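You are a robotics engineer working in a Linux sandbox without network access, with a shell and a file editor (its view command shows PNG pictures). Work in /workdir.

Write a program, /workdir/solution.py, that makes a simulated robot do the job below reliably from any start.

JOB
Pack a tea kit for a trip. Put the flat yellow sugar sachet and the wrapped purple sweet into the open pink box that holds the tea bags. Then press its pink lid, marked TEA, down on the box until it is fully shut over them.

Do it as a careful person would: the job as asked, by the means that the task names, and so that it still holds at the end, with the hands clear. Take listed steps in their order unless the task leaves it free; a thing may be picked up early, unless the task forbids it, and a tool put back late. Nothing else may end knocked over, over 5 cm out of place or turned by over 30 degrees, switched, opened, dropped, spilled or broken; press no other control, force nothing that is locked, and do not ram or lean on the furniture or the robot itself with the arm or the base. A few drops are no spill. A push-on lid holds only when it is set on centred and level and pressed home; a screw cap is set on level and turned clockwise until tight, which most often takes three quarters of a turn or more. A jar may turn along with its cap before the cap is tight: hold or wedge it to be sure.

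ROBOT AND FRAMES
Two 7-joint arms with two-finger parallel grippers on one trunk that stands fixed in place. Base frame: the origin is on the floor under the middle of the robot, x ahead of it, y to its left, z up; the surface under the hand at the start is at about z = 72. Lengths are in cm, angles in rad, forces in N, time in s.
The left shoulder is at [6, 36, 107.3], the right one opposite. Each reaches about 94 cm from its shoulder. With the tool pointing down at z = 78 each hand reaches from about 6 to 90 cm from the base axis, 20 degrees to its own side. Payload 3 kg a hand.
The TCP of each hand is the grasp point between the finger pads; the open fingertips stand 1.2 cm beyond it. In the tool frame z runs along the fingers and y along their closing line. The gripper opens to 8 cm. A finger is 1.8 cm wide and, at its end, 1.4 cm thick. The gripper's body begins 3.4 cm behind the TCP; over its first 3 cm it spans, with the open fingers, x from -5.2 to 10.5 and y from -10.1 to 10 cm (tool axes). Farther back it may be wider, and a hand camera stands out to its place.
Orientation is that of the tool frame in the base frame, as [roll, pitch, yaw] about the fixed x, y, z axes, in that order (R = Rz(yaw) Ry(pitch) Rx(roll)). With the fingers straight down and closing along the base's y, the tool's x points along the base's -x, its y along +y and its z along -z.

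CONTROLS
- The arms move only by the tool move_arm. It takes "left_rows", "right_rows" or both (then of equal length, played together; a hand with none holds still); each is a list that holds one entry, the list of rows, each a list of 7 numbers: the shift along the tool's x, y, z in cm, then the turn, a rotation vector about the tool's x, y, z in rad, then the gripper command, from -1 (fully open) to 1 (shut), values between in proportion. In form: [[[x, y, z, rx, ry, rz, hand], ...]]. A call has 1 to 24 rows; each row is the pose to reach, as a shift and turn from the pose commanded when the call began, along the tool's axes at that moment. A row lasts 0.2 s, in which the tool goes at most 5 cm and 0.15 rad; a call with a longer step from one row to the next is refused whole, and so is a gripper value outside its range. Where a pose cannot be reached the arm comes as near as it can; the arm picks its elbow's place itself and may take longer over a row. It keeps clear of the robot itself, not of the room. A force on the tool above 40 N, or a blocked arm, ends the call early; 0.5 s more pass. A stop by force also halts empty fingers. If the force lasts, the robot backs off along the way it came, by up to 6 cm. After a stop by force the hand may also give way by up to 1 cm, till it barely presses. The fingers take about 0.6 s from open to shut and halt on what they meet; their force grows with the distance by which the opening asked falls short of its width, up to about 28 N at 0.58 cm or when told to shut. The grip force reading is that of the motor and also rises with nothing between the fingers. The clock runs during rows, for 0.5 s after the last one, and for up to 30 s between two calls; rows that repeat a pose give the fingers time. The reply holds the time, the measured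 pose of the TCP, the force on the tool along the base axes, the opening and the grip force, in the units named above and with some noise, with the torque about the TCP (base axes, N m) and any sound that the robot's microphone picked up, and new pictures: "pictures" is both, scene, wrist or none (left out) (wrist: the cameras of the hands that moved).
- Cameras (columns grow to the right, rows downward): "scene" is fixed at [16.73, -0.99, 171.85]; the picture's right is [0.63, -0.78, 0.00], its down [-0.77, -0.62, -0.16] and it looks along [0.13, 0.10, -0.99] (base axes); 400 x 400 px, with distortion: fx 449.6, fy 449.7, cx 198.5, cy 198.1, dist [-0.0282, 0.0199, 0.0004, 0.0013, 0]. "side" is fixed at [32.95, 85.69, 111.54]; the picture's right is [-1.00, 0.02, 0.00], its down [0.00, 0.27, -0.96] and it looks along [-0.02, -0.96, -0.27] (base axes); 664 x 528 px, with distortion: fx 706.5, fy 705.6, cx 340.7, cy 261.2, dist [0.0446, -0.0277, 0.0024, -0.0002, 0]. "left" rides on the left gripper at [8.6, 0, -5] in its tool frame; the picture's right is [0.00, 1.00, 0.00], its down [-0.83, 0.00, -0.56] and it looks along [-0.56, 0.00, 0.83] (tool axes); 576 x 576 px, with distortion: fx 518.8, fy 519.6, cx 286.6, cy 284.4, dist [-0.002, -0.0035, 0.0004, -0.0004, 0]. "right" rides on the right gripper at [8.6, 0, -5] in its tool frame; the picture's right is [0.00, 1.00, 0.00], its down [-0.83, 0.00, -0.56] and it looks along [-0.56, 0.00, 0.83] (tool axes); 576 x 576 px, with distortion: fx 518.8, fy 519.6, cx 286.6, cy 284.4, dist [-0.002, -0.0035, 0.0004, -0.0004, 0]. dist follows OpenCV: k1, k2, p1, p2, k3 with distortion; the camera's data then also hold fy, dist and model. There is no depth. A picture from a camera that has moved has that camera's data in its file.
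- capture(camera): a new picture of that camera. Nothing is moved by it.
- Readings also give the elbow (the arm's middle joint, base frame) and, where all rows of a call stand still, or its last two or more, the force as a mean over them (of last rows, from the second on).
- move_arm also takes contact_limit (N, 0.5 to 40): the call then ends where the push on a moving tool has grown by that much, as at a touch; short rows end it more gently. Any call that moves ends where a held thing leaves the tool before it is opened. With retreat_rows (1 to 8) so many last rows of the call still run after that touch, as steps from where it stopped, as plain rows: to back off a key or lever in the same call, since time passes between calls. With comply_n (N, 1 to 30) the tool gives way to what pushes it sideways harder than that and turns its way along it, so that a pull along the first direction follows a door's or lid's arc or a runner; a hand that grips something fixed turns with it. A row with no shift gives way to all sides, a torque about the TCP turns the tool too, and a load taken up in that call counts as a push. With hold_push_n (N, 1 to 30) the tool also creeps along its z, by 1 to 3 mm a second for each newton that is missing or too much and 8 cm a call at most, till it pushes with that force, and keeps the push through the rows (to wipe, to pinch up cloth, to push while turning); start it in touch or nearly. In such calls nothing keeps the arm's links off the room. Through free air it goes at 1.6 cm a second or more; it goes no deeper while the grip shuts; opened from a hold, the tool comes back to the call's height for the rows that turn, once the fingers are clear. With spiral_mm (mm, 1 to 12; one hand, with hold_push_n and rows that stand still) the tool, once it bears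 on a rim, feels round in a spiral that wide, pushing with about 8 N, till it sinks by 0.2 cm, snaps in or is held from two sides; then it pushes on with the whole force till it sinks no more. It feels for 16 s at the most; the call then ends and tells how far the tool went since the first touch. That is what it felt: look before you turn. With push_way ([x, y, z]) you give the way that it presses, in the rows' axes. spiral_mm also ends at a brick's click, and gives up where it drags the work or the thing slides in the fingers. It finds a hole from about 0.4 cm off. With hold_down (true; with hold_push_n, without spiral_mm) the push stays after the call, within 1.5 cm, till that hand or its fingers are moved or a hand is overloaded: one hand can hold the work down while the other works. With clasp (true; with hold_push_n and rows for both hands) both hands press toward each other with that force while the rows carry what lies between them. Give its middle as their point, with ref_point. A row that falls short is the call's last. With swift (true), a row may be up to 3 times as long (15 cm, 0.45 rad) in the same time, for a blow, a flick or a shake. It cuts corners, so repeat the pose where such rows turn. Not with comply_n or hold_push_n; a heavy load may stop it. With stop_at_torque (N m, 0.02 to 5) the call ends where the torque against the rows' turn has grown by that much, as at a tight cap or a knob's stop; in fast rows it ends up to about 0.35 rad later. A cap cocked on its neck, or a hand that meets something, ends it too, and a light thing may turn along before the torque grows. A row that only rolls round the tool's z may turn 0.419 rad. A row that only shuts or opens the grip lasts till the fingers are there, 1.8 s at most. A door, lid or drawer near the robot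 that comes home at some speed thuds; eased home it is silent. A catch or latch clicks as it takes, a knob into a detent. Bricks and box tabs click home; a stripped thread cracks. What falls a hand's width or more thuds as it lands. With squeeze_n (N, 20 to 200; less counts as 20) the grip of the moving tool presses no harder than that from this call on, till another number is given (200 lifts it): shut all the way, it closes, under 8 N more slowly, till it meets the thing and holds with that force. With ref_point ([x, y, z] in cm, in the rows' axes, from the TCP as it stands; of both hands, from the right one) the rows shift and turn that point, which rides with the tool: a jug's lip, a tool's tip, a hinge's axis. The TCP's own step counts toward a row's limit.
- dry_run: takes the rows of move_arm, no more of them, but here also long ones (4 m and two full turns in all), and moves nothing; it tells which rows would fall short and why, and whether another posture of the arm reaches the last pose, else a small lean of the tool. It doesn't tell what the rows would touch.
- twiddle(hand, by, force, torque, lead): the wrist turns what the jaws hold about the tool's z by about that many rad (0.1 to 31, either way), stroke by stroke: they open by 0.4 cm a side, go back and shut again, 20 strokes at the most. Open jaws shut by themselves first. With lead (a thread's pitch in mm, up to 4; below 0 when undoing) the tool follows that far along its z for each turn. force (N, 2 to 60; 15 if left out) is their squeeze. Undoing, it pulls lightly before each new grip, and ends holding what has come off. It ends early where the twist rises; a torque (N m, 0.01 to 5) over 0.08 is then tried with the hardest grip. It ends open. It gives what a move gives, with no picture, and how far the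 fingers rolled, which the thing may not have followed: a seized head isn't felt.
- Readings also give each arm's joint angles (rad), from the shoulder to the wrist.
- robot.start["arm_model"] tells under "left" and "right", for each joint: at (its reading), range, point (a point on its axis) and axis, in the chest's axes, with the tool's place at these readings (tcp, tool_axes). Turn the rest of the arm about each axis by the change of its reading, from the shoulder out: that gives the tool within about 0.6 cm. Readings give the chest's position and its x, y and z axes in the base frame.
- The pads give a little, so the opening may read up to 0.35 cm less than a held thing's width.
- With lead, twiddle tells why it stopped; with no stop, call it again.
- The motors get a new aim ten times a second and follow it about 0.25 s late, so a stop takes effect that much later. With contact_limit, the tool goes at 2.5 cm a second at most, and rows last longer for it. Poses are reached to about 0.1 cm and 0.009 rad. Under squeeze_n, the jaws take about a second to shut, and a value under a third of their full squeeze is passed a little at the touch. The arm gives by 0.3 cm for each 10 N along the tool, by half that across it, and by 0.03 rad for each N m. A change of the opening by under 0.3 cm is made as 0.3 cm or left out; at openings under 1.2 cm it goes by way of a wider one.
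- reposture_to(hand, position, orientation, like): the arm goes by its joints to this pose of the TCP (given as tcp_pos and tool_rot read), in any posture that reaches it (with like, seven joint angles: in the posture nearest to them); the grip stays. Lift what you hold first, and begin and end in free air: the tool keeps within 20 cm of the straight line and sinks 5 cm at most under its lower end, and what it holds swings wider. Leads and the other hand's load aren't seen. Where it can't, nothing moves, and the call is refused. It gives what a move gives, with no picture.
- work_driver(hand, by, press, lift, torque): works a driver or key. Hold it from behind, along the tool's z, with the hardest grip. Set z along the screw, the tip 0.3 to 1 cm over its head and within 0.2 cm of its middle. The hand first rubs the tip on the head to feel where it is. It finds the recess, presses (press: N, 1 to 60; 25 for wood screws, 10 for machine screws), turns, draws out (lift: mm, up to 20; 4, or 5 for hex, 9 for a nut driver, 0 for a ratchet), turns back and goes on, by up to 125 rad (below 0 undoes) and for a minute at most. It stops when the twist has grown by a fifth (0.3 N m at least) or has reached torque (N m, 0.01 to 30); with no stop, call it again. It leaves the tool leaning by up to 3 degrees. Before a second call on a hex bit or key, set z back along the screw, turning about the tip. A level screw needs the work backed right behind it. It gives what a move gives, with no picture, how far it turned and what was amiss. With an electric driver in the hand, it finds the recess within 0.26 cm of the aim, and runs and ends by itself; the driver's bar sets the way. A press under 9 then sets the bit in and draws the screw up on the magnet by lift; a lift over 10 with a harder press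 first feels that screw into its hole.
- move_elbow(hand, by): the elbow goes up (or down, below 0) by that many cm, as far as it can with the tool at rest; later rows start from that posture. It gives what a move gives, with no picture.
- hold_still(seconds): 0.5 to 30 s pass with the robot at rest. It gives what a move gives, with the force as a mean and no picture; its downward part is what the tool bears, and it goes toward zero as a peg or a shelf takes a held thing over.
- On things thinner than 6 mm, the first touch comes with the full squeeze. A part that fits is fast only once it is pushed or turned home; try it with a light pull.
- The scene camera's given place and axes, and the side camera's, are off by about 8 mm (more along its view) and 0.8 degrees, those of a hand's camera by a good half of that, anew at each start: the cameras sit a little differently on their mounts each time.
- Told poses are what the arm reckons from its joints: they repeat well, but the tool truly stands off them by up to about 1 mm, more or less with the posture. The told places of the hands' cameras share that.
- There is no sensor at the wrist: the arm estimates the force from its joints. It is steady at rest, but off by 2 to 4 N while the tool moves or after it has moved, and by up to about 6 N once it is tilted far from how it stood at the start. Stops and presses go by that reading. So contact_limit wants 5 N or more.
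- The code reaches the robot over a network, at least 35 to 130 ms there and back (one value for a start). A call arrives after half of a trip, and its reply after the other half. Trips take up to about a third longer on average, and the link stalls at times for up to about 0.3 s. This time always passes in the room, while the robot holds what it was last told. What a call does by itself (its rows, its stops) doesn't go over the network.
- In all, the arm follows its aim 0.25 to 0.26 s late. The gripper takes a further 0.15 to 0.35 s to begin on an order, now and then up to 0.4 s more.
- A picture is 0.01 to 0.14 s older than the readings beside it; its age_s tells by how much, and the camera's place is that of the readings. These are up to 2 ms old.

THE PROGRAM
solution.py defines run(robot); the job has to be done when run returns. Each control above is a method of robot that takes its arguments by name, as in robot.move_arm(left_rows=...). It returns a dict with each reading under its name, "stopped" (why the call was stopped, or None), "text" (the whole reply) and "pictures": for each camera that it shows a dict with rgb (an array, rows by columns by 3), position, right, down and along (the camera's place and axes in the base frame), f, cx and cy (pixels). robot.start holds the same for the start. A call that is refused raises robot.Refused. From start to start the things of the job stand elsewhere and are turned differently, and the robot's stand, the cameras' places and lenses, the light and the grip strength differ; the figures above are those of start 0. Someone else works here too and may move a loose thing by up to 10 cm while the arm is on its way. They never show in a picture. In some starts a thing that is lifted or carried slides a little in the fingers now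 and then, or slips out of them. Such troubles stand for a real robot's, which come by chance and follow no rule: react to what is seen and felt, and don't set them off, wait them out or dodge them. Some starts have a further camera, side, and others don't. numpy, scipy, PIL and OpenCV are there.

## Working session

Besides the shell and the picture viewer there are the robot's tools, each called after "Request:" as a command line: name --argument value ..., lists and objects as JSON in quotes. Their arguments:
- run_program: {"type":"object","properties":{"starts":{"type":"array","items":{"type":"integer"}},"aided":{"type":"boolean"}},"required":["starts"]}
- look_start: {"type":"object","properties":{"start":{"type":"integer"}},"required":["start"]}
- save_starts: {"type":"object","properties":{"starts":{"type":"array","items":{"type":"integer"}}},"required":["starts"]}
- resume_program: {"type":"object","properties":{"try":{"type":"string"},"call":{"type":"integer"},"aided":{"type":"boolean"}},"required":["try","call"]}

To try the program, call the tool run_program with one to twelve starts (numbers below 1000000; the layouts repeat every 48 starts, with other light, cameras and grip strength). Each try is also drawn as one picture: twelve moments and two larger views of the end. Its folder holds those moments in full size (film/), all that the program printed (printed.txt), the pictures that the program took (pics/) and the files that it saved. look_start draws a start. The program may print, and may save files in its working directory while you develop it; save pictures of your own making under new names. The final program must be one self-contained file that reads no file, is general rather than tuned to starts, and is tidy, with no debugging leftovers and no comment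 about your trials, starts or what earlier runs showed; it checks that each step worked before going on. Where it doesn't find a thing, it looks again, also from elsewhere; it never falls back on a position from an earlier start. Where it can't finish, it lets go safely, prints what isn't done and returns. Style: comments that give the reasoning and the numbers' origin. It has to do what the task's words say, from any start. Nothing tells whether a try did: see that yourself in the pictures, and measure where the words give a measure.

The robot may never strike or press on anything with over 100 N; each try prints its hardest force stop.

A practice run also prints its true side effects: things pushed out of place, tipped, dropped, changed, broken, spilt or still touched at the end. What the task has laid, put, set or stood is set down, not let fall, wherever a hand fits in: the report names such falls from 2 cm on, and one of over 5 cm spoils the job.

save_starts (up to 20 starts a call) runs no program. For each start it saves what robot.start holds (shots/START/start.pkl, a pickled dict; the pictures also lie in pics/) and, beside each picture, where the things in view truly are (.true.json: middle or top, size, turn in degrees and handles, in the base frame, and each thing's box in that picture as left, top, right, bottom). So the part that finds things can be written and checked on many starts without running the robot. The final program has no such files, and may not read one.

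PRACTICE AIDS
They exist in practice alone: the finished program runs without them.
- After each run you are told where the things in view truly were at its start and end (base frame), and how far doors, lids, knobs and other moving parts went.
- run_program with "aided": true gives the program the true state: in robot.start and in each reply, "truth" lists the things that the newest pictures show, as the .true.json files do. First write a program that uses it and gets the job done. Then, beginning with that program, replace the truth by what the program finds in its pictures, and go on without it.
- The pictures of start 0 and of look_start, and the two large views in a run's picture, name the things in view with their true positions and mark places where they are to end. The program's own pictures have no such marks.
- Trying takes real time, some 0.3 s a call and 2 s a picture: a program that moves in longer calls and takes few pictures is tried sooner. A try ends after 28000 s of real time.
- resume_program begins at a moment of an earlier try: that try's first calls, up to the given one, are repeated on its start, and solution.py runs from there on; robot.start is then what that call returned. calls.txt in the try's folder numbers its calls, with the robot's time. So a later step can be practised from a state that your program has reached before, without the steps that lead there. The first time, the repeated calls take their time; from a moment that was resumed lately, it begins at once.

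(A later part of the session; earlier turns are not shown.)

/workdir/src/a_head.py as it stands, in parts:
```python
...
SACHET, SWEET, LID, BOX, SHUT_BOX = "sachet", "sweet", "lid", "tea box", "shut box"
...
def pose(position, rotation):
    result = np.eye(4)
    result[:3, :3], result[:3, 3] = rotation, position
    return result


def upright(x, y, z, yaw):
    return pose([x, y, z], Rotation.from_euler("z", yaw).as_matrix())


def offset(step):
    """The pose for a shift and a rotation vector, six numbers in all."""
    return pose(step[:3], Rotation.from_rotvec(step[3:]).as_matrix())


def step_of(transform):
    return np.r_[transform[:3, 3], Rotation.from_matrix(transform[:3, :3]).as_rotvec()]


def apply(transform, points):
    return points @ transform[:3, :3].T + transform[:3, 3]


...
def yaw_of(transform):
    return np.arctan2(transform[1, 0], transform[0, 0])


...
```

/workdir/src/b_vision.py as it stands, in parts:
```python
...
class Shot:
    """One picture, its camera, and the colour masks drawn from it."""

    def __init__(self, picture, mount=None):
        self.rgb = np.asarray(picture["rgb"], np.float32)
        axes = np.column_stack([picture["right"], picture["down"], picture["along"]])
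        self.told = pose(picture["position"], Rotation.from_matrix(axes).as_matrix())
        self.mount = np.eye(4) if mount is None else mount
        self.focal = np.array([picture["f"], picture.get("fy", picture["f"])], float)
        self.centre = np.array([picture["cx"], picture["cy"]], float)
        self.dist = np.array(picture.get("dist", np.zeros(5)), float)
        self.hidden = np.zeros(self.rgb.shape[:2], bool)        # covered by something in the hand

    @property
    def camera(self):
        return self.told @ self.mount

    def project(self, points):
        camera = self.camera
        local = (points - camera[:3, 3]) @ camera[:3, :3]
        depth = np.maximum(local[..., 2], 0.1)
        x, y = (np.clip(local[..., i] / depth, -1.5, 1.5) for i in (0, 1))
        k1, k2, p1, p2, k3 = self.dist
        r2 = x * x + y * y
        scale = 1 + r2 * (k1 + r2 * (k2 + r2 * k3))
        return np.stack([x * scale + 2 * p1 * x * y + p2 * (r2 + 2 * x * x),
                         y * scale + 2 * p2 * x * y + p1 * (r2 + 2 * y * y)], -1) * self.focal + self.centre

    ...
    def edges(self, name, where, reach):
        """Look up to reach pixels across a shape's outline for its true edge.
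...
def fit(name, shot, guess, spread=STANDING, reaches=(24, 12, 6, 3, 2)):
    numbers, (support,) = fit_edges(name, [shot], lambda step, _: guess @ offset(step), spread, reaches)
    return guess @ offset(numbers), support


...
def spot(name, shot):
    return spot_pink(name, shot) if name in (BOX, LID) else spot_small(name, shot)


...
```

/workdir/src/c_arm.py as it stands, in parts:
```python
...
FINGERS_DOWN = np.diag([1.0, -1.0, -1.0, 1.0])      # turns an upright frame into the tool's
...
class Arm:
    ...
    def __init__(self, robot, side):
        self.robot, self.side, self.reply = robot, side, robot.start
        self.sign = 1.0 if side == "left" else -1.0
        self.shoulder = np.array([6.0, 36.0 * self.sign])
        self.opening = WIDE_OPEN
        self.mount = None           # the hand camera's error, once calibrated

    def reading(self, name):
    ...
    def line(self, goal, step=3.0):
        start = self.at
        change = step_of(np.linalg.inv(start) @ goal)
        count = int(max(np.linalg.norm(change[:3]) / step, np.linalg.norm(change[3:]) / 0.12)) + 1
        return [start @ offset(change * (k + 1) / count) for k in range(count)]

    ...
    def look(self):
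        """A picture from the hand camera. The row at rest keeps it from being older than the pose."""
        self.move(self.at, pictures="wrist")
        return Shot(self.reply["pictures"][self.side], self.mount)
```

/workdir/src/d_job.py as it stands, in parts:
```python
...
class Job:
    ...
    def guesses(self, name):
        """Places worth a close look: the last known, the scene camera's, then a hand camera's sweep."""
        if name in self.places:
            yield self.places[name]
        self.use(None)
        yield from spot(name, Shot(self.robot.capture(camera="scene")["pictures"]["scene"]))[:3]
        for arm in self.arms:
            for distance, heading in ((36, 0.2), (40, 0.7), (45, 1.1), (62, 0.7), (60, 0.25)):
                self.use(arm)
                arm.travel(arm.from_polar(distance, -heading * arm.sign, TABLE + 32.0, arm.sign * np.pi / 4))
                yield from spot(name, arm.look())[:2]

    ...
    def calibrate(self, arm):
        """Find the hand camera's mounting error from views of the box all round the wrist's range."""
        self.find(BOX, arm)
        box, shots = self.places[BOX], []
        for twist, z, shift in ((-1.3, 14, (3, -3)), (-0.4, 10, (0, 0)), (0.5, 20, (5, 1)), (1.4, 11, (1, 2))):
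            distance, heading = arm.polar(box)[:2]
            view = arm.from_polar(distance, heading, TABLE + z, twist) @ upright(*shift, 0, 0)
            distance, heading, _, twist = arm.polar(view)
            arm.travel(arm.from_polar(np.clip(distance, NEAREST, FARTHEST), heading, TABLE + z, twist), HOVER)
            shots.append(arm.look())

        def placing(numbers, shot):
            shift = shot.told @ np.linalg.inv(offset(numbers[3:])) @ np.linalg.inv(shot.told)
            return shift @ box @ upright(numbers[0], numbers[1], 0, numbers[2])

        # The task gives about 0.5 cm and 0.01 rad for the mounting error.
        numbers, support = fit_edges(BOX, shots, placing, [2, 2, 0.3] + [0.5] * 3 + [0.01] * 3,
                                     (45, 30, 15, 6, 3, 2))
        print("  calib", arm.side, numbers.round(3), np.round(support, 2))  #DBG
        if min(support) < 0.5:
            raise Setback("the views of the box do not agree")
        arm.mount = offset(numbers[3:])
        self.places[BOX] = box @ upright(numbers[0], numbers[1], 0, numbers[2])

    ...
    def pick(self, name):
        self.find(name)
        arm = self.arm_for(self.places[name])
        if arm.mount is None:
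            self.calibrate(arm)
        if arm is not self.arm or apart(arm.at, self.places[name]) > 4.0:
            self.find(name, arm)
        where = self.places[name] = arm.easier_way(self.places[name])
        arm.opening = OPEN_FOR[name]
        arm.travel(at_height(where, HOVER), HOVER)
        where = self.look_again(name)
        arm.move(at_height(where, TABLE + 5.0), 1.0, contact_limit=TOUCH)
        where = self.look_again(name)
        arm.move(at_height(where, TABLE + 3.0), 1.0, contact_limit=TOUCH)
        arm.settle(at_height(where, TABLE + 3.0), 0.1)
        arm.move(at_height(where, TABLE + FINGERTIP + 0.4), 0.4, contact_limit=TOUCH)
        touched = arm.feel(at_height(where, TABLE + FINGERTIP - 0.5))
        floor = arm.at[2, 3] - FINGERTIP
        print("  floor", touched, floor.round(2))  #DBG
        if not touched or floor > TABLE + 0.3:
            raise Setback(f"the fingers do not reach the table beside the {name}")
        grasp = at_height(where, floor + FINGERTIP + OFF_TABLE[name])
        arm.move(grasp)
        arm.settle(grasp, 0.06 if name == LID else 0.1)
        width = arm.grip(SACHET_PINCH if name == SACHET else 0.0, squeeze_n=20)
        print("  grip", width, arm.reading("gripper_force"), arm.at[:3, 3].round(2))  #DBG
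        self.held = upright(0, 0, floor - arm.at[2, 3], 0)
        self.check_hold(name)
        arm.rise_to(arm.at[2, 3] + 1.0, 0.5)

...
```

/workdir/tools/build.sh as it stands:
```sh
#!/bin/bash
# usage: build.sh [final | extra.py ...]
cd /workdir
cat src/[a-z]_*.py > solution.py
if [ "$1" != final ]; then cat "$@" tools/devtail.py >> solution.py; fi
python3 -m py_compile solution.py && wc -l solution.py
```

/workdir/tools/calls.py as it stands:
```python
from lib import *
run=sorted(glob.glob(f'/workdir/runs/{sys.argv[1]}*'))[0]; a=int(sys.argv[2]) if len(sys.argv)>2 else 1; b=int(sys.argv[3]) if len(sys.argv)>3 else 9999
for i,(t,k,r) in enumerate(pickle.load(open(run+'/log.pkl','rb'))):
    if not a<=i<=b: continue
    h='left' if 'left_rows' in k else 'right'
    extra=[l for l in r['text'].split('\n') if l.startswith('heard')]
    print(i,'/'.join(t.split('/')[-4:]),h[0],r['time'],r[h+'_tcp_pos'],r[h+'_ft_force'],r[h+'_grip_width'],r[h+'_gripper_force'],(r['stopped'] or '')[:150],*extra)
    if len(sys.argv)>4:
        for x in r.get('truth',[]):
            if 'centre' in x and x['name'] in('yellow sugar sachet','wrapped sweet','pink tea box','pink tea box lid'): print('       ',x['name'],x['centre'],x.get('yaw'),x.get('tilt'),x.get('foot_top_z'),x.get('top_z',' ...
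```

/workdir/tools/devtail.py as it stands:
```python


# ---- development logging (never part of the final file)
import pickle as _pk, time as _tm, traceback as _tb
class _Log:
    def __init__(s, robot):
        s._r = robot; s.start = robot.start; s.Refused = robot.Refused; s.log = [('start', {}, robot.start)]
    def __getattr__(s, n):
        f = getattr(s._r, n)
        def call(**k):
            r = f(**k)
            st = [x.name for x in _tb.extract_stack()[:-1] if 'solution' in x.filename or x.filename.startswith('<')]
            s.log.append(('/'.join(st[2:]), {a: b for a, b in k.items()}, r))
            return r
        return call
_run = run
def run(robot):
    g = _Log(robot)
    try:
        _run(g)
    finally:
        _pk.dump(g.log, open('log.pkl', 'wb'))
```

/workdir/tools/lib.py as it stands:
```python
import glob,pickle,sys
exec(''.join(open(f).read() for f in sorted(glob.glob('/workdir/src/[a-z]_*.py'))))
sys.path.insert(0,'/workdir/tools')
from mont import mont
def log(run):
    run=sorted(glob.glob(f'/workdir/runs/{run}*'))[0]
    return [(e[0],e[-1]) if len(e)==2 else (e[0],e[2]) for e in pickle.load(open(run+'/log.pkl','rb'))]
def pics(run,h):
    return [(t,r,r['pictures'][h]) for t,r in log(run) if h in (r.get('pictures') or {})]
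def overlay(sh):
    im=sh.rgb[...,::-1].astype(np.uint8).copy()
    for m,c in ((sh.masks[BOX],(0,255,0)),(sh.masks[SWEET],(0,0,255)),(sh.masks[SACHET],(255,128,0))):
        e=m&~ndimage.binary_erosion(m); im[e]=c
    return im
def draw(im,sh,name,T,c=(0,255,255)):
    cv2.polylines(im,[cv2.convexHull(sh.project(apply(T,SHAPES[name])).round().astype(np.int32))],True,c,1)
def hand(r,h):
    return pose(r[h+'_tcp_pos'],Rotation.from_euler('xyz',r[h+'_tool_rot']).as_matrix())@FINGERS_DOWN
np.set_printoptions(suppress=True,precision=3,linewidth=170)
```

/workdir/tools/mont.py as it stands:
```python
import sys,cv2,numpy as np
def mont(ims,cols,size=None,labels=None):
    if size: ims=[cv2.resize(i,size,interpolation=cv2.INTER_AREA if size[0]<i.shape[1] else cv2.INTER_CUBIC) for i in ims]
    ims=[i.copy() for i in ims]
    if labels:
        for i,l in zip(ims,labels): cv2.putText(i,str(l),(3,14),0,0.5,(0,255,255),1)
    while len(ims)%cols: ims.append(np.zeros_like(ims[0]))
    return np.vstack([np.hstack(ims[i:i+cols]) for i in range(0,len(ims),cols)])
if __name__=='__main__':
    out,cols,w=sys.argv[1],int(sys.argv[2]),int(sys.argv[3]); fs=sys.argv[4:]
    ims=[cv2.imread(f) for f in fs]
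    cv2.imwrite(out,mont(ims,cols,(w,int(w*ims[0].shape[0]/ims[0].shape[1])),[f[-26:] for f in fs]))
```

View /workdir/tmp/a.png

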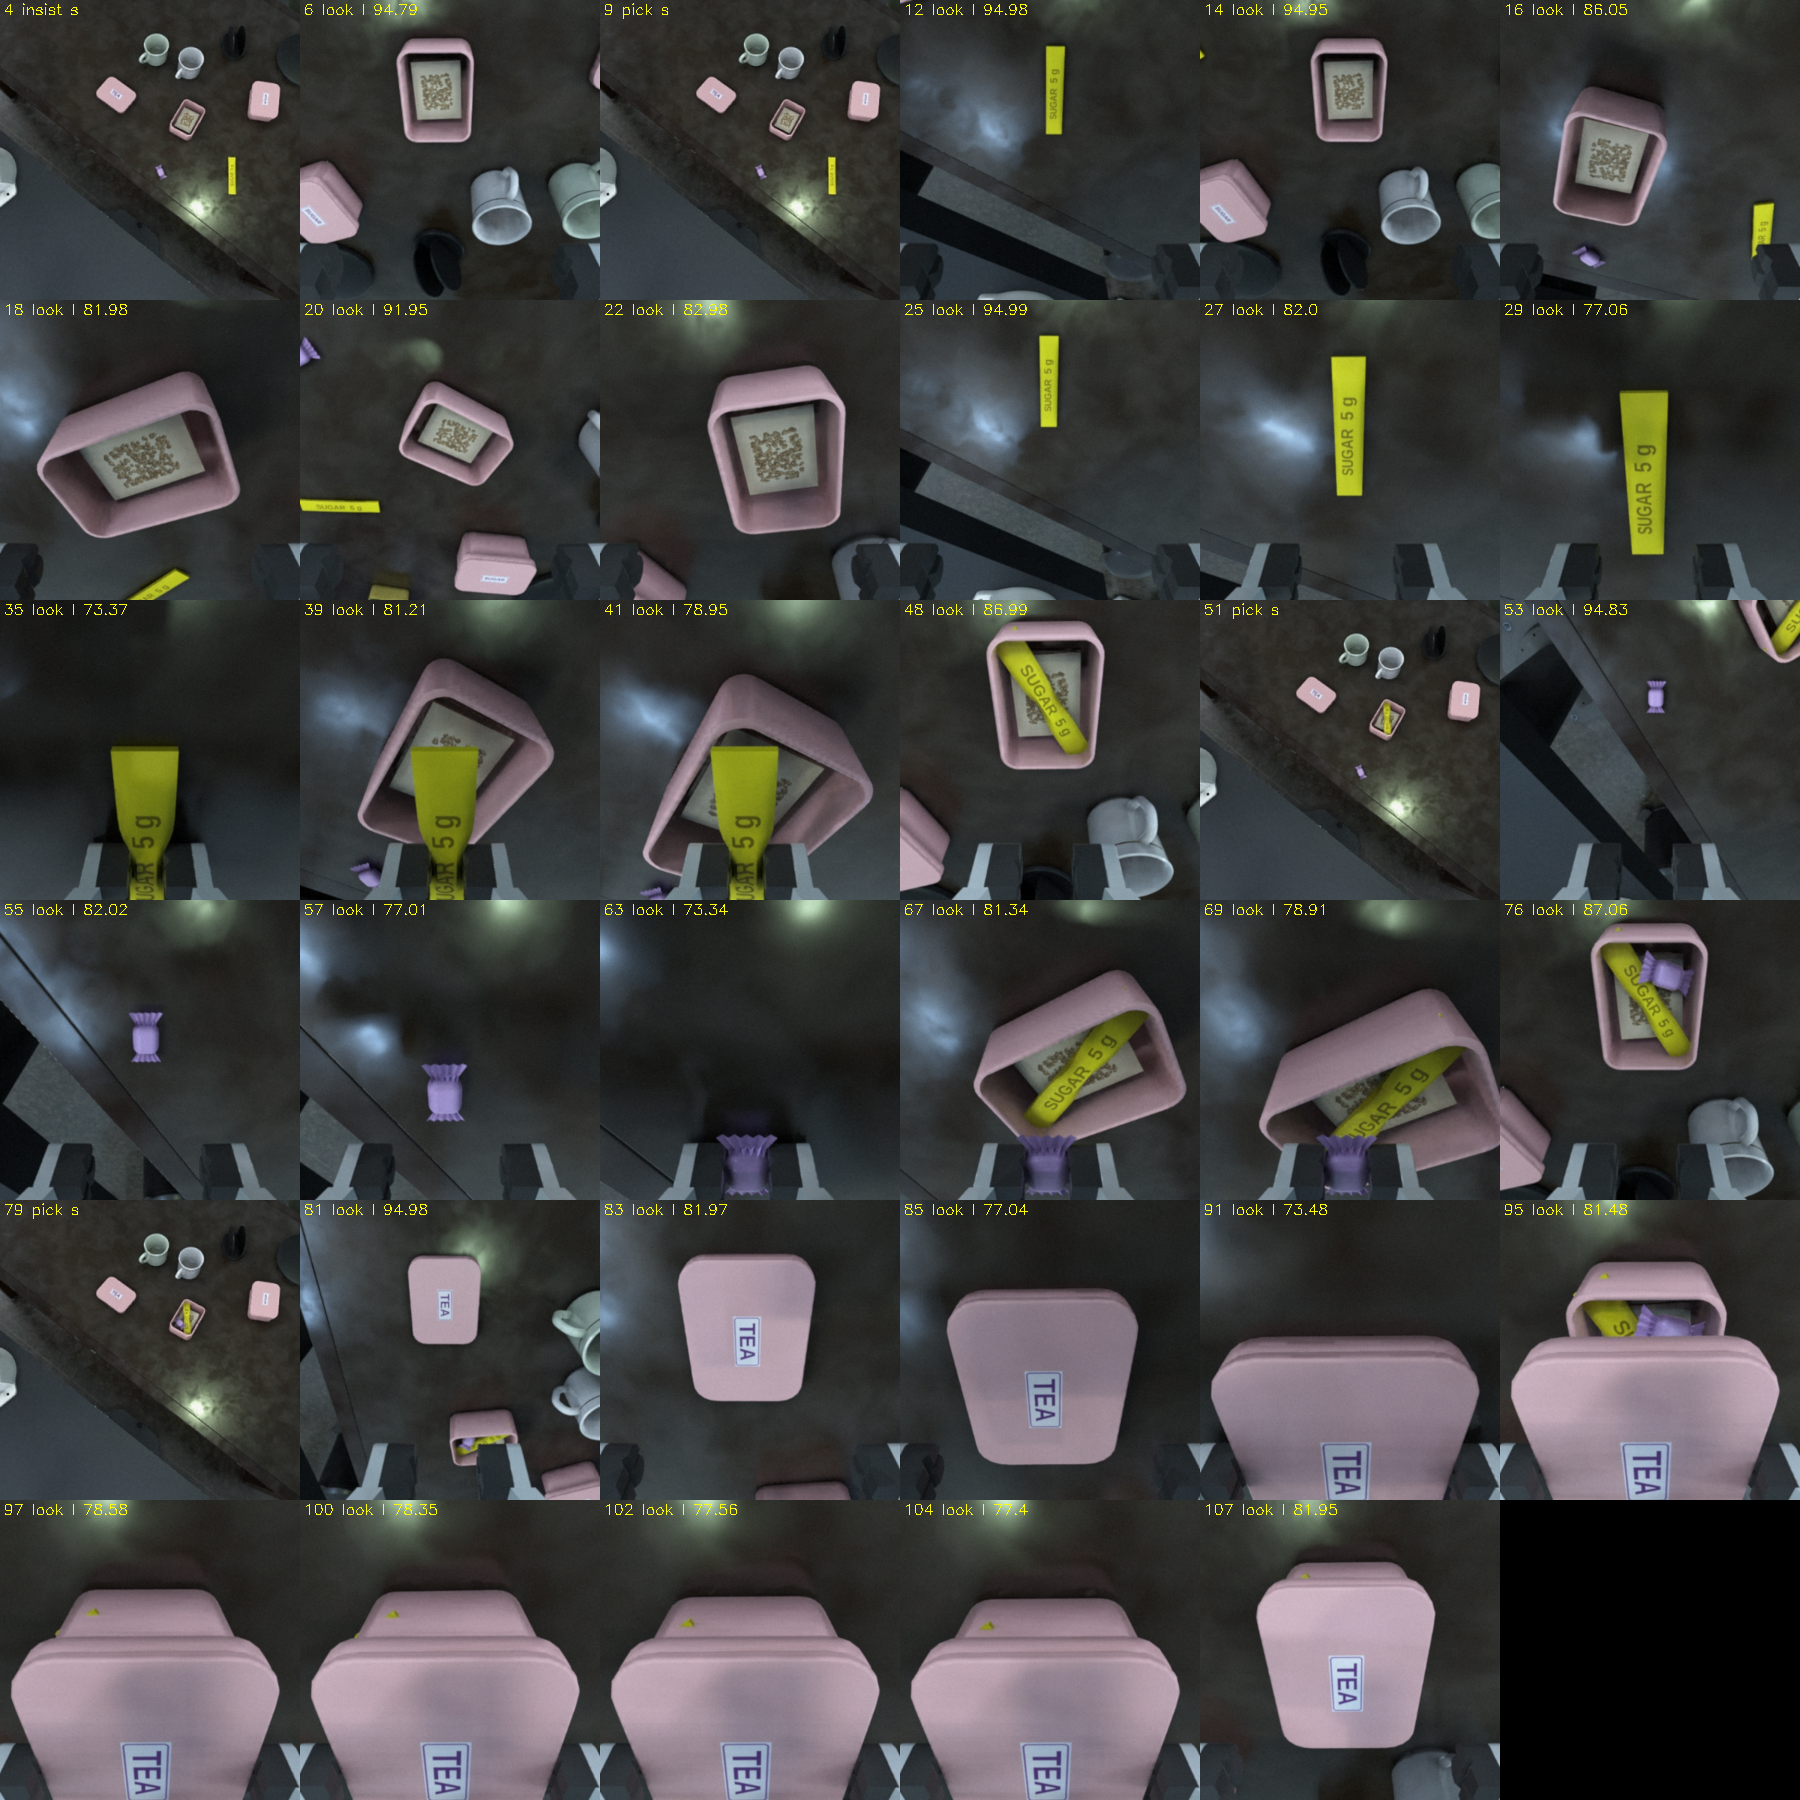

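```bash
cd /workdir; sed -i "s/    if not a<=i<=b: continue/    if not a<=i<=b or 'time' not in r: continue/" tools/calls.py; cat >> tools/lib.py <<'E'
def mounts(run):
    import re
    run=sorted(glob.glob(f'/workdir/runs/{run}*'))[0]; out={}
    for m in re.finditer(r'calib (\w+) \[([^\]]*)\]',open(run+'/printed.txt').read()):
        out[m[1]]=offset(np.array(m[2].split(),float)[3:])
    return out
def resid(im,sh,name,T,reach=3):
    pts,n,f,_=sh.edges(name,T,reach); g=((f-sh.project(apply(T,pts)))*n).sum(1)
    for a,b,c in zip(f,n,g): cv2.line(im,tuple(a.round().astype(int)),tuple((a+b*c*10).round().astype(int)),(0,255,0),1)
E
cat > tools/t_hl.py <<'E'
from lib import *
L=log('009'); M=mounts('009')['left']; ims=[]
held=upright(0,0,-1.45,0)
for i in (91,95,97):
    r=L[i][1]; sh=Shot(r['pictures']['left'],M); H=hand(r,'left')
    for re in ((40,),(40,20),(40,20,8),(40,20,8,3,2),(3,2)):
        T,s=fit(LID,sh,H@held,(1,0.1,0.2,0.01,0.1,0.02),re); print(i,re,step_of(np.linalg.inv(H)@T),s)
    T,s=fit(LID,sh,H@held,(1,0.1,0.2,0.01,0.1,0.02),(40,20,8,3,2))
    if i==91: held=np.linalg.inv(H)@T
    im=overlay(sh); draw(im,sh,LID,T); ims.append(im)
cv2.imwrite('/workdir/tmp/a.png',mont([cv2.resize(i[100:420,:300],None,fx=2,fy=2) for i in ims],3))
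E
python3 tools/t_hl.py
```

```text
91 (40,) [ 0.062 -0.126 -1.459 -0.003 -0.018  0.004] 0.8817733990147784
91 (40, 20) [ 0.064 -0.125 -1.457 -0.003 -0.018  0.004] 0.9024390243902439
91 (40, 20, 8) [ 0.064 -0.123 -1.455 -0.002 -0.018  0.003] 0.8878048780487805
91 (40, 20, 8, 3, 2) [ 0.046 -0.12  -1.427  0.001 -0.004 -0.   ] 0.9463414634146341
91 (3, 2) [ 0.031 -0.11  -1.439 -0.001 -0.002  0.001] 0.9512195121951219
95 (40,) [-0.176 -0.116 -1.475  0.002 -0.007  0.002] 0.6556603773584906
95 (40, 20) [-0.166 -0.116 -1.478  0.001 -0.012  0.002] 0.6844660194174758
95 (40, 20, 8) [-0.165 -0.115 -1.476  0.001 -0.012  0.002] 0.6811594202898551
95 (40, 20, 8, 3, 2) [-0.194 -0.114 -1.468  0.001 -0.003  0.002] 0.7902439024390244
95 (3, 2) [-0.166 -0.117 -1.467  0.002 -0.001  0.003] 0.3644859813084112
97 (40,) [-0.193 -0.151 -1.438  0.    -0.002  0.002] 0.6121495327102804
97 (40, 20) [-0.181 -0.152 -1.442 -0.    -0.009  0.002] 0.6407766990291263
97 (40, 20, 8) [-0.181 -0.153 -1.442  0.001 -0.01   0.002] 0.6456310679611651
97 (40, 20, 8, 3, 2) [-0.205 -0.152 -1.436  0.001 -0.     0.002] 0.6390243902439025
97 (3, 2) [ 0.035 -0.146 -1.435 -0.003  0.     0.003] 0.3598130841121495
```

View /workdir/tmp/a.png

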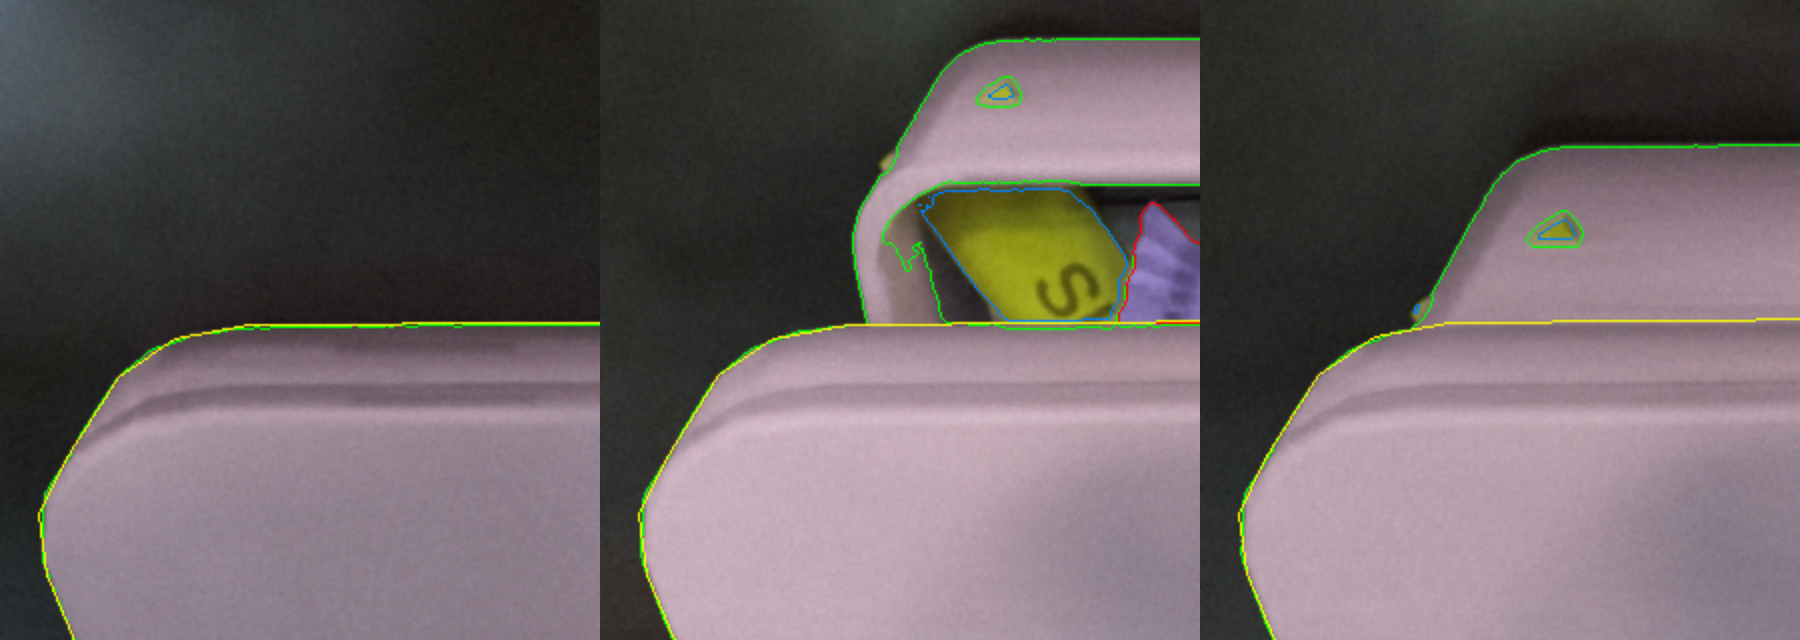

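```bash
cd /workdir; cat > tools/t_rel.py <<'E'
from lib import *
for run,h in (('009','left'),('008','left'),('004','right')):
  for t,r,p in pics(run,h):
    if h+'_tcp_pos' not in r: continue
    sh=Shot(p); H=hand(r,h); rel=np.linalg.inv(H@FINGERS_DOWN)@sh.told
    print(run,t[-22:],rel[:3,3],Rotation.from_matrix(rel[:3,:3]).as_euler('xyz').round(4),H[:3,3],round(yaw_of(H),2),r['chest position'],p['position'])
print(p['right'],p['down'],p['along'],p.keys())
E
python3 tools/t_rel.py
```

```text
009 start [ 8.5   0.13 -5.02] [-0.597 -0.     1.57 ] [ 56.72  24.22 103.7 ] 3.14 [-0.0, 0.01, 107.28] [ 48.22  24.35 108.72]
009 /find/look/move/follow [ 8.441  0.085 -5.012] [-0.596  0.     1.569] [47.84  4.45 94.79] -3.02 [-0.0, 0.01, 107.28] [39.46  3.48 99.81]
009 /find/look/move/follow [ 8.786 -0.037 -5.04 ] [-0.597  0.001  1.57 ] [ 46.93 -12.97  94.98] 0.62 [-0.0, 0.01, 107.28] [ 54.07  -7.85 100.02]
009 /find/look/move/follow [ 8.503  0.117 -5.018] [-0.596 -0.     1.57 ] [47.88  3.38 94.95] -3.01 [-0.0, 0.01, 107.28] [39.42  2.42 99.95]
009 brate/look/move/follow [ 8.777 -0.051 -5.013] [-0.598 -0.     1.57 ] [53.81  2.09 86.05] 0.43 [-0.0, 0.01, 107.28] [61.78  5.73 91.09]
009 brate/look/move/follow [ 8.798  0.094 -4.997] [-0.597 -0.001  1.571] [49.92  3.67 81.98] 1.32 [-0.0, 0.01, 107.28] [52.25 12.17 86.95]
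009 brate/look/move/follow [ 8.639  0.199 -5.03 ] [-0.596  0.     1.57 ] [45.95  7.02 91.95] 2.22 [-0.0, 0.01, 107.28] [40.88 14.06 96.92]
009 brate/look/move/follow [ 8.473  0.109 -5.023] [-0.596 -0.     1.57 ] [48.76  1.65 82.98] 3.12 [-0.0, 0.01, 107.28] [40.3   1.89 88.02]
009 /find/look/move/follow [ 8.772 -0.013 -4.996] [-0.598 -0.001  1.569] [ 46.49 -13.92  94.99] 0.61 [-0.0, 0.01, 107.28] [53.66 -8.84 99.96]
009 again/look/move/follow [ 8.799 -0.006 -5.026] [-0.597  0.     1.57 ] [ 45.04 -14.92  82.  ] 0.61 [-0.0, 0.01, 107.28] [52.25 -9.92 87.07]
009 again/look/move/follow [ 8.818 -0.03  -5.   ] [-0.598 -0.001  1.57 ] [ 45.1  -15.04  77.06] 0.6 [-0.0, 0.01, 107.28] [ 52.37 -10.05  82.06]
009 _hold/look/move/follow [ 8.773 -0.001 -4.98 ] [-0.598  0.001  1.571] [ 45.07 -14.85  73.37] 0.6 [-0.0, 0.01, 107.28] [52.32 -9.91 78.35]
009 _hold/look/move/follow [ 8.81   0.007 -5.022] [-0.598 -0.002  1.57 ] [49.58  3.54 81.21] 0.64 [-0.0, 0.01, 107.28] [56.62  8.82 86.25]
009 _hold/look/move/follow [ 8.783 -0.003 -5.022] [-0.598  0.001  1.57 ] [49.66  3.59 78.95] 0.65 [-0.0, 0.01, 107.28] [56.67  8.94 83.91]
009 /pack/look/move/follow [ 8.439  0.099 -5.024] [-0.595  0.     1.569] [50.62  3.72 86.99] -3.02 [-0.0, 0.01, 107.28] [42.21  2.81 91.98]
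009 /find/look/move/follow [ 8.809  0.078 -4.995] [-0.599  0.     1.57 ] [34.79  3.49 94.83] 1.08 [-0.0, 0.01, 107.28] [39.01 11.2  99.86]
009 again/look/move/follow [ 8.777  0.081 -5.027] [-0.597 -0.     1.571] [34.16  0.7  82.02] 1.07 [-0.0, 0.01, 107.28] [38.43  8.38 87.03]
009 again/look/move/follow [ 8.779  0.052 -5.013] [-0.597 -0.001  1.57 ] [34.19  0.64 77.01] 1.06 [-0.0, 0.01, 107.28] [38.53  8.26 82.04]
009 _hold/look/move/follow [ 8.769  0.096 -4.994] [-0.597 -0.     1.57 ] [34.16  0.81 73.34] 1.06 [-0.0, 0.01, 107.28] [38.54  8.39 78.36]
009 _hold/look/move/follow [ 8.736  0.093 -4.995] [-0.598 -0.     1.57 ] [48.06  4.31 81.34] 1.2 [-0.0, 0.01, 107.28] [51.28 12.41 86.37]
009 _hold/look/move/follow [ 8.796  0.079 -5.027] [-0.598 -0.001  1.569] [48.1   4.29 78.91] 1.21 [-0.0, 0.01, 107.28] [51.3  12.5  83.91]
009 /pack/look/move/follow [ 8.493  0.087 -5.021] [-0.596  0.001  1.57 ] [50.61  3.66 87.06] -3.02 [-0.0, 0.01, 107.28] [42.17  2.71 92.08]
009 /find/look/move/follow [ 8.74   0.122 -5.015] [-0.598 -0.     1.57 ] [44.45 27.68 94.98] 1.58 [-0.0, 0.01, 107.28] [ 44.53  36.4  100.03]
009 again/look/move/follow [ 8.711  0.144 -5.011] [-0.597 -0.     1.57 ] [44.13 24.08 81.97] 1.57 [-0.0, 0.01, 107.28] [44.34 32.79 86.98]
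009 again/look/move/follow [ 8.693  0.136 -5.01 ] [-0.598 -0.001  1.569] [44.14 24.09 77.04] 1.56 [-0.0, 0.01, 107.28] [44.41 32.78 82.05]
009 _hold/look/move/follow [ 8.733  0.109 -5.04 ] [-0.597  0.     1.57 ] [44.13 23.98 73.48] 1.56 [-0.0, 0.01, 107.28] [44.38 32.71 78.52]
009 _hold/look/move/follow [ 8.486  0.091 -4.996] [-0.597  0.001  1.57 ] [49.7   3.61 81.48] -3.02 [-0.0, 0.01, 107.28] [41.25  2.67 86.45]
009 _hold/look/move/follow [ 8.472  0.129 -5.026] [-0.597  0.001  1.57 ] [49.41  3.56 78.58] -3.02 [-0.0, 0.01, 107.28] [40.97  2.66 83.58]
009 _hold/look/move/follow [ 8.448  0.083 -5.013] [-0.598  0.001  1.569] [49.46  3.49 78.35] -3.03 [-0.0, 0.01, 107.28] [41.07  2.59 83.38]
009 _hold/look/move/follow [ 8.472  0.078 -4.997] [-0.596  0.001  1.57 ] [49.47  3.48 77.56] -3.02 [-0.0, 0.01, 107.28] [41.04  2.54 82.54]
009 _hold/look/move/follow [ 8.471  0.088 -5.027] [-0.597  0.001  1.57 ] [49.4   3.59 77.4 ] -3.02 [-0.0, 0.01, 107.28] [40.97  2.66 82.41]
009 /shut/look/move/follow [ 8.433  0.063 -5.017] [-0.597  0.001  1.57 ] [49.44  3.63 81.95] -3.02 [-0.0, 0.01, 107.28] [41.05  2.68 86.95]
008 start [ 8.5   0.13 -5.02] [-0.597 -0.     1.57 ] [ 56.72  24.22 103.7 ] 3.14 [-0.0, 0.01, 107.28] [ 48.22  24.35 108.72]
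008 n/run/look/move/follow [ 8.734  0.131 -5.023] [-0.597 -0.     1.569] [49.56  3.5  87.99] 1.71 [-0.0, 0.01, 107.28] [48.49 12.16 93.03]
008 n/run/look/move/follow [ 8.471  0.122 -5.022] [-0.596 -0.001  1.57 ] [46.34  0.6  85.96] 3.12 [-0.0, 0.01, 107.28] [37.85  0.93 90.94]
008 n/run/look/move/follow [ 8.805 -0.052 -4.999] [-0.598 -0.001  1.569] [53.35  1.6  86.  ] 0.32 [-0.0, 0.01, 107.28] [61.71  4.38 90.99]
008 n/run/look/move/follow [ 8.611  0.2   -5.042] [-0.596 -0.     1.57 ] [49.45  3.47 81.95] 2.22 [-0.0, 0.01, 107.28] [44.44 10.52 86.93]
008 n/run/look/move/follow [ 8.774  0.091 -5.006] [-0.598 -0.002  1.57 ] [50.98  7.23 94.05] 1.21 [-0.0, 0.01, 107.28] [54.11 15.4  99.1 ]
008 n/run/look/move/follow [ 8.789  0.002 -5.006] [-0.599 -0.001  1.57 ] [50.23  4.24 80.47] 0.71 [-0.0, 0.01, 107.28] [56.88 10.01 85.45]
008 n/run/look/move/follow [ 8.663  0.178 -5.013] [-0.596 -0.001  1.569] [43.91 23.98 87.92] 2.05 [-0.0, 0.01, 107.28] [40.04 31.76 92.89]
008 n/run/look/move/follow [ 8.413  0.055 -5.002] [-0.596  0.     1.569] [42.06 20.22 85.99] -2.83 [-0.0, 0.01, 107.28] [34.02 17.66 90.95]
008 n/run/look/move/follow [ 8.791 -0.015 -5.034] [-0.598 -0.001  1.569] [48.22 23.4  85.95] 0.65 [-0.0, 0.01, 107.28] [55.25 28.72 90.94]
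008 n/run/look/move/follow [ 8.554  0.164 -4.99 ] [-0.597 -0.001  1.571] [44.02 24.05 82.01] 2.55 [-0.0, 0.01, 107.28] [37.   28.94 87.  ]
008 n/run/look/move/follow [ 8.754  0.114 -5.022] [-0.597 -0.001  1.571] [44.06 27.94 94.04] 1.55 [-0.0, 0.01, 107.28] [44.33 36.68 99.08]
008 n/run/look/move/follow [ 8.774  0.079 -5.037] [-0.596 -0.001  1.57 ] [44.46 24.86 80.55] 1.05 [-0.0, 0.01, 107.28] [48.9  32.44 85.57]
004 view [ 8.654 -0.095 -5.156] [-0.598  0.001  1.571] [54.18  2.38 84.5 ] 3.14 [-0.03, -0.02, 107.29] [49.48  2.32 93.41]
004 view [ 8.703 -0.081 -5.106] [-0.599  0.     1.571] [50.72  3.41 85.26] -1.94 [-0.02, -0.02, 107.29] [48.35 -2.97 92.71]
004 view [ 8.565 -0.033 -5.166] [-0.595  0.001  1.57 ] [51.16  1.3  85.18] 2.24 [-0.02, -0.02, 107.29] [47.04  6.48 92.68]
004 close [ 8.602 -0.102 -5.12 ] [-0.598  0.001  1.57 ] [45.02 -9.98 73.35] -2.53 [-0.02, -0.02, 107.29] [ 38.02 -14.98  78.47]
004 close [ 8.61  -0.097 -5.12 ] [-0.598  0.001  1.57 ] [45.02 -9.98 73.35] -2.53 [-0.02, -0.02, 107.29] [ 38.01 -14.98  78.47]
004 lift [ 8.616 -0.105 -5.13 ] [-0.599  0.     1.57 ] [44.99 -9.98 81.96] -2.53 [-0.03, -0.02, 107.29] [ 37.98 -14.99  87.09]
004 over [ 8.583 -0.084 -5.12 ] [-0.598  0.001  1.57 ] [50.25  2.34 82.  ] -3.01 [-0.04, -0.02, 107.29] [41.79  1.12 87.18]
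004 over [ 8.584 -0.058 -5.134] [-0.598  0.     1.572] [50.34  2.32 78.35] -2.99 [-0.03, -0.01, 107.29] [41.84  0.95 83.44]
004 in [ 8.6   -0.089 -5.103] [-0.598  0.001  1.571] [50.34  2.28 77.15] -3.0 [-0.02, -0.02, 107.29] [41.81  1.   82.21]
004 in [ 8.608 -0.073 -5.134] [-0.597  0.001  1.572] [50.27  2.26 76.23] -3.0 [-0.02, -0.02, 107.29] [41.77  1.   81.39]
004 open [ 8.609 -0.083 -5.134] [-0.598  0.001  1.571] [50.27  2.26 76.23] -3.0 [-0.02, -0.02, 107.29] [41.77  0.99 81.39]
004 up [ 8.551 -0.06  -5.113] [-0.597  0.001  1.572] [50.27  2.34 83.9 ] -3.0 [-0.0, -0.01, 107.29] [41.82  1.1  89.03]
004 view [ 8.638 -0.086 -5.156] [-0.597  0.001  1.571] [54.3   2.81 82.56] -3.0 [-0.02, -0.02, 107.29] [49.71  2.05 91.48]
[-0.138  0.99   0.004] [0.989 0.138 0.045] [ 0.044  0.01  -0.999] dict_keys(['position', 'right', 'down', 'along', 'f', 'cx', 'cy', 'fy', 'dist', 'model', 'age_s', 'rgb'])
```

```bash
cd /workdir; python3 - <<'E'
p='src/b_vision.py'; s=open(p).read()
s=s.replace('''    def __init__(self, picture, mount=None):''','''    def __init__(self, picture, camera=None):''')
s=s.replace('''        self.told = pose(picture["position"], Rotation.from_matrix(axes).as_matrix())
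        self.mount = np.eye(4) if mount is None else mount
''','''        told = pose(picture["position"], Rotation.from_matrix(axes).as_matrix())
        self.camera = told if camera is None else camera
''')
s=s.replace('''    @property
    def camera(self):
        return self.told @ self.mount

''','')
s=s.replace('''        camera = self.camera
        local = (points - camera[:3, 3]) @ camera[:3, :3]''','''        local = (points - self.camera[:3, 3]) @ self.camera[:3, :3]''')
s=s.replace('''        camera = self.camera
        rays = np.c_[plain, np.ones(len(plain))] @ camera[:3, :3].T
        return camera[:3, 3] + rays * ((z - camera[2, 3]) / np.minimum(rays[:, 2:], -0.05))''','''        rays = np.c_[plain, np.ones(len(plain))] @ self.camera[:3, :3].T
        return self.camera[:3, 3] + rays * ((z - self.camera[2, 3]) / np.minimum(rays[:, 2:], -0.05))''')
open(p,'w').write(s)
p='src/c_arm.py'; s=open(p).read()
s=s.replace('''        self.mount = None           # the hand camera's error, once calibrated
''','''        # The camera's pose on the hand. Its told place and the hand's differ by
        # up to 2 mm as the wrist turns, so it is read once and then calibrated.
        self.mount = np.linalg.inv(self.at) @ Shot(robot.start["pictures"][side]).camera
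        self.calibrated = False
''')
s=s.replace('self.reply["pictures"][self.side], self.mount)','self.reply["pictures"][self.side], self.at @ self.mount)')
open(p,'w').write(s)
p='src/d_job.py'; s=open(p).read()
s=s.replace("shift = shot.told @ np.linalg.inv(offset(numbers[3:])) @ np.linalg.inv(shot.told)","shift = shot.camera @ np.linalg.inv(shot.camera @ offset(numbers[3:]))")
s=s.replace("        arm.mount = offset(numbers[3:])\n","        arm.mount, arm.calibrated = arm.mount @ offset(numbers[3:]), True\n        print('  mount', arm.side, step_of(arm.mount).round(5).tolist())  #DBG\n")
s=s.replace("if arm.mount is None:","if not arm.calibrated:")
s=s.replace('''        yield from spot(name, Shot(self.robot.capture(camera="scene")["pictures"]["scene"]))[:3]
''','''        scene = Shot(self.robot.capture(camera="scene")["pictures"]["scene"])
        for other in {SACHET, SWEET, LID} - {name} - set(self.places):
            for where in spot(other, scene)[:1]:
                self.places[other] = where
        yield from spot(name, scene)[:3]
''')
open(p,'w').write(s)
p='tools/lib.py'; s=open(p).read()
s=s.replace('''    for m in re.finditer(r'calib (\\w+) \\[([^\\]]*)\\]',open(run+'/printed.txt').read()):
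        out[m[1]]=offset(np.array(m[2].split(),float)[3:])
    return out''','''    for m in re.finditer(r'mount (\\w+) \\[([^\\]]*)\\]',open(run+'/printed.txt').read()):
        out[m[1]]=offset(np.array(m[2].split(','),float))
    return out
def shot_of(run,i,L=None):
    L=L or log(run); r=L[i][1]; h=[c for c in r['pictures']][0]
    if h=='scene': return Shot(r['pictures'][h]),None
    H=hand(r,h); M=mounts(run).get(h)
    return Shot(r['pictures'][h],None if M is None else H@M),H''')
open(p,'w').write(s)
E
sed -i 's/^_run = run/np.set_printoptions(suppress=True, linewidth=200, legacy="1.25")\n_run = run/' tools/devtail.py
tools/build.sh /dev/null
```

```text
765 solution.py
```

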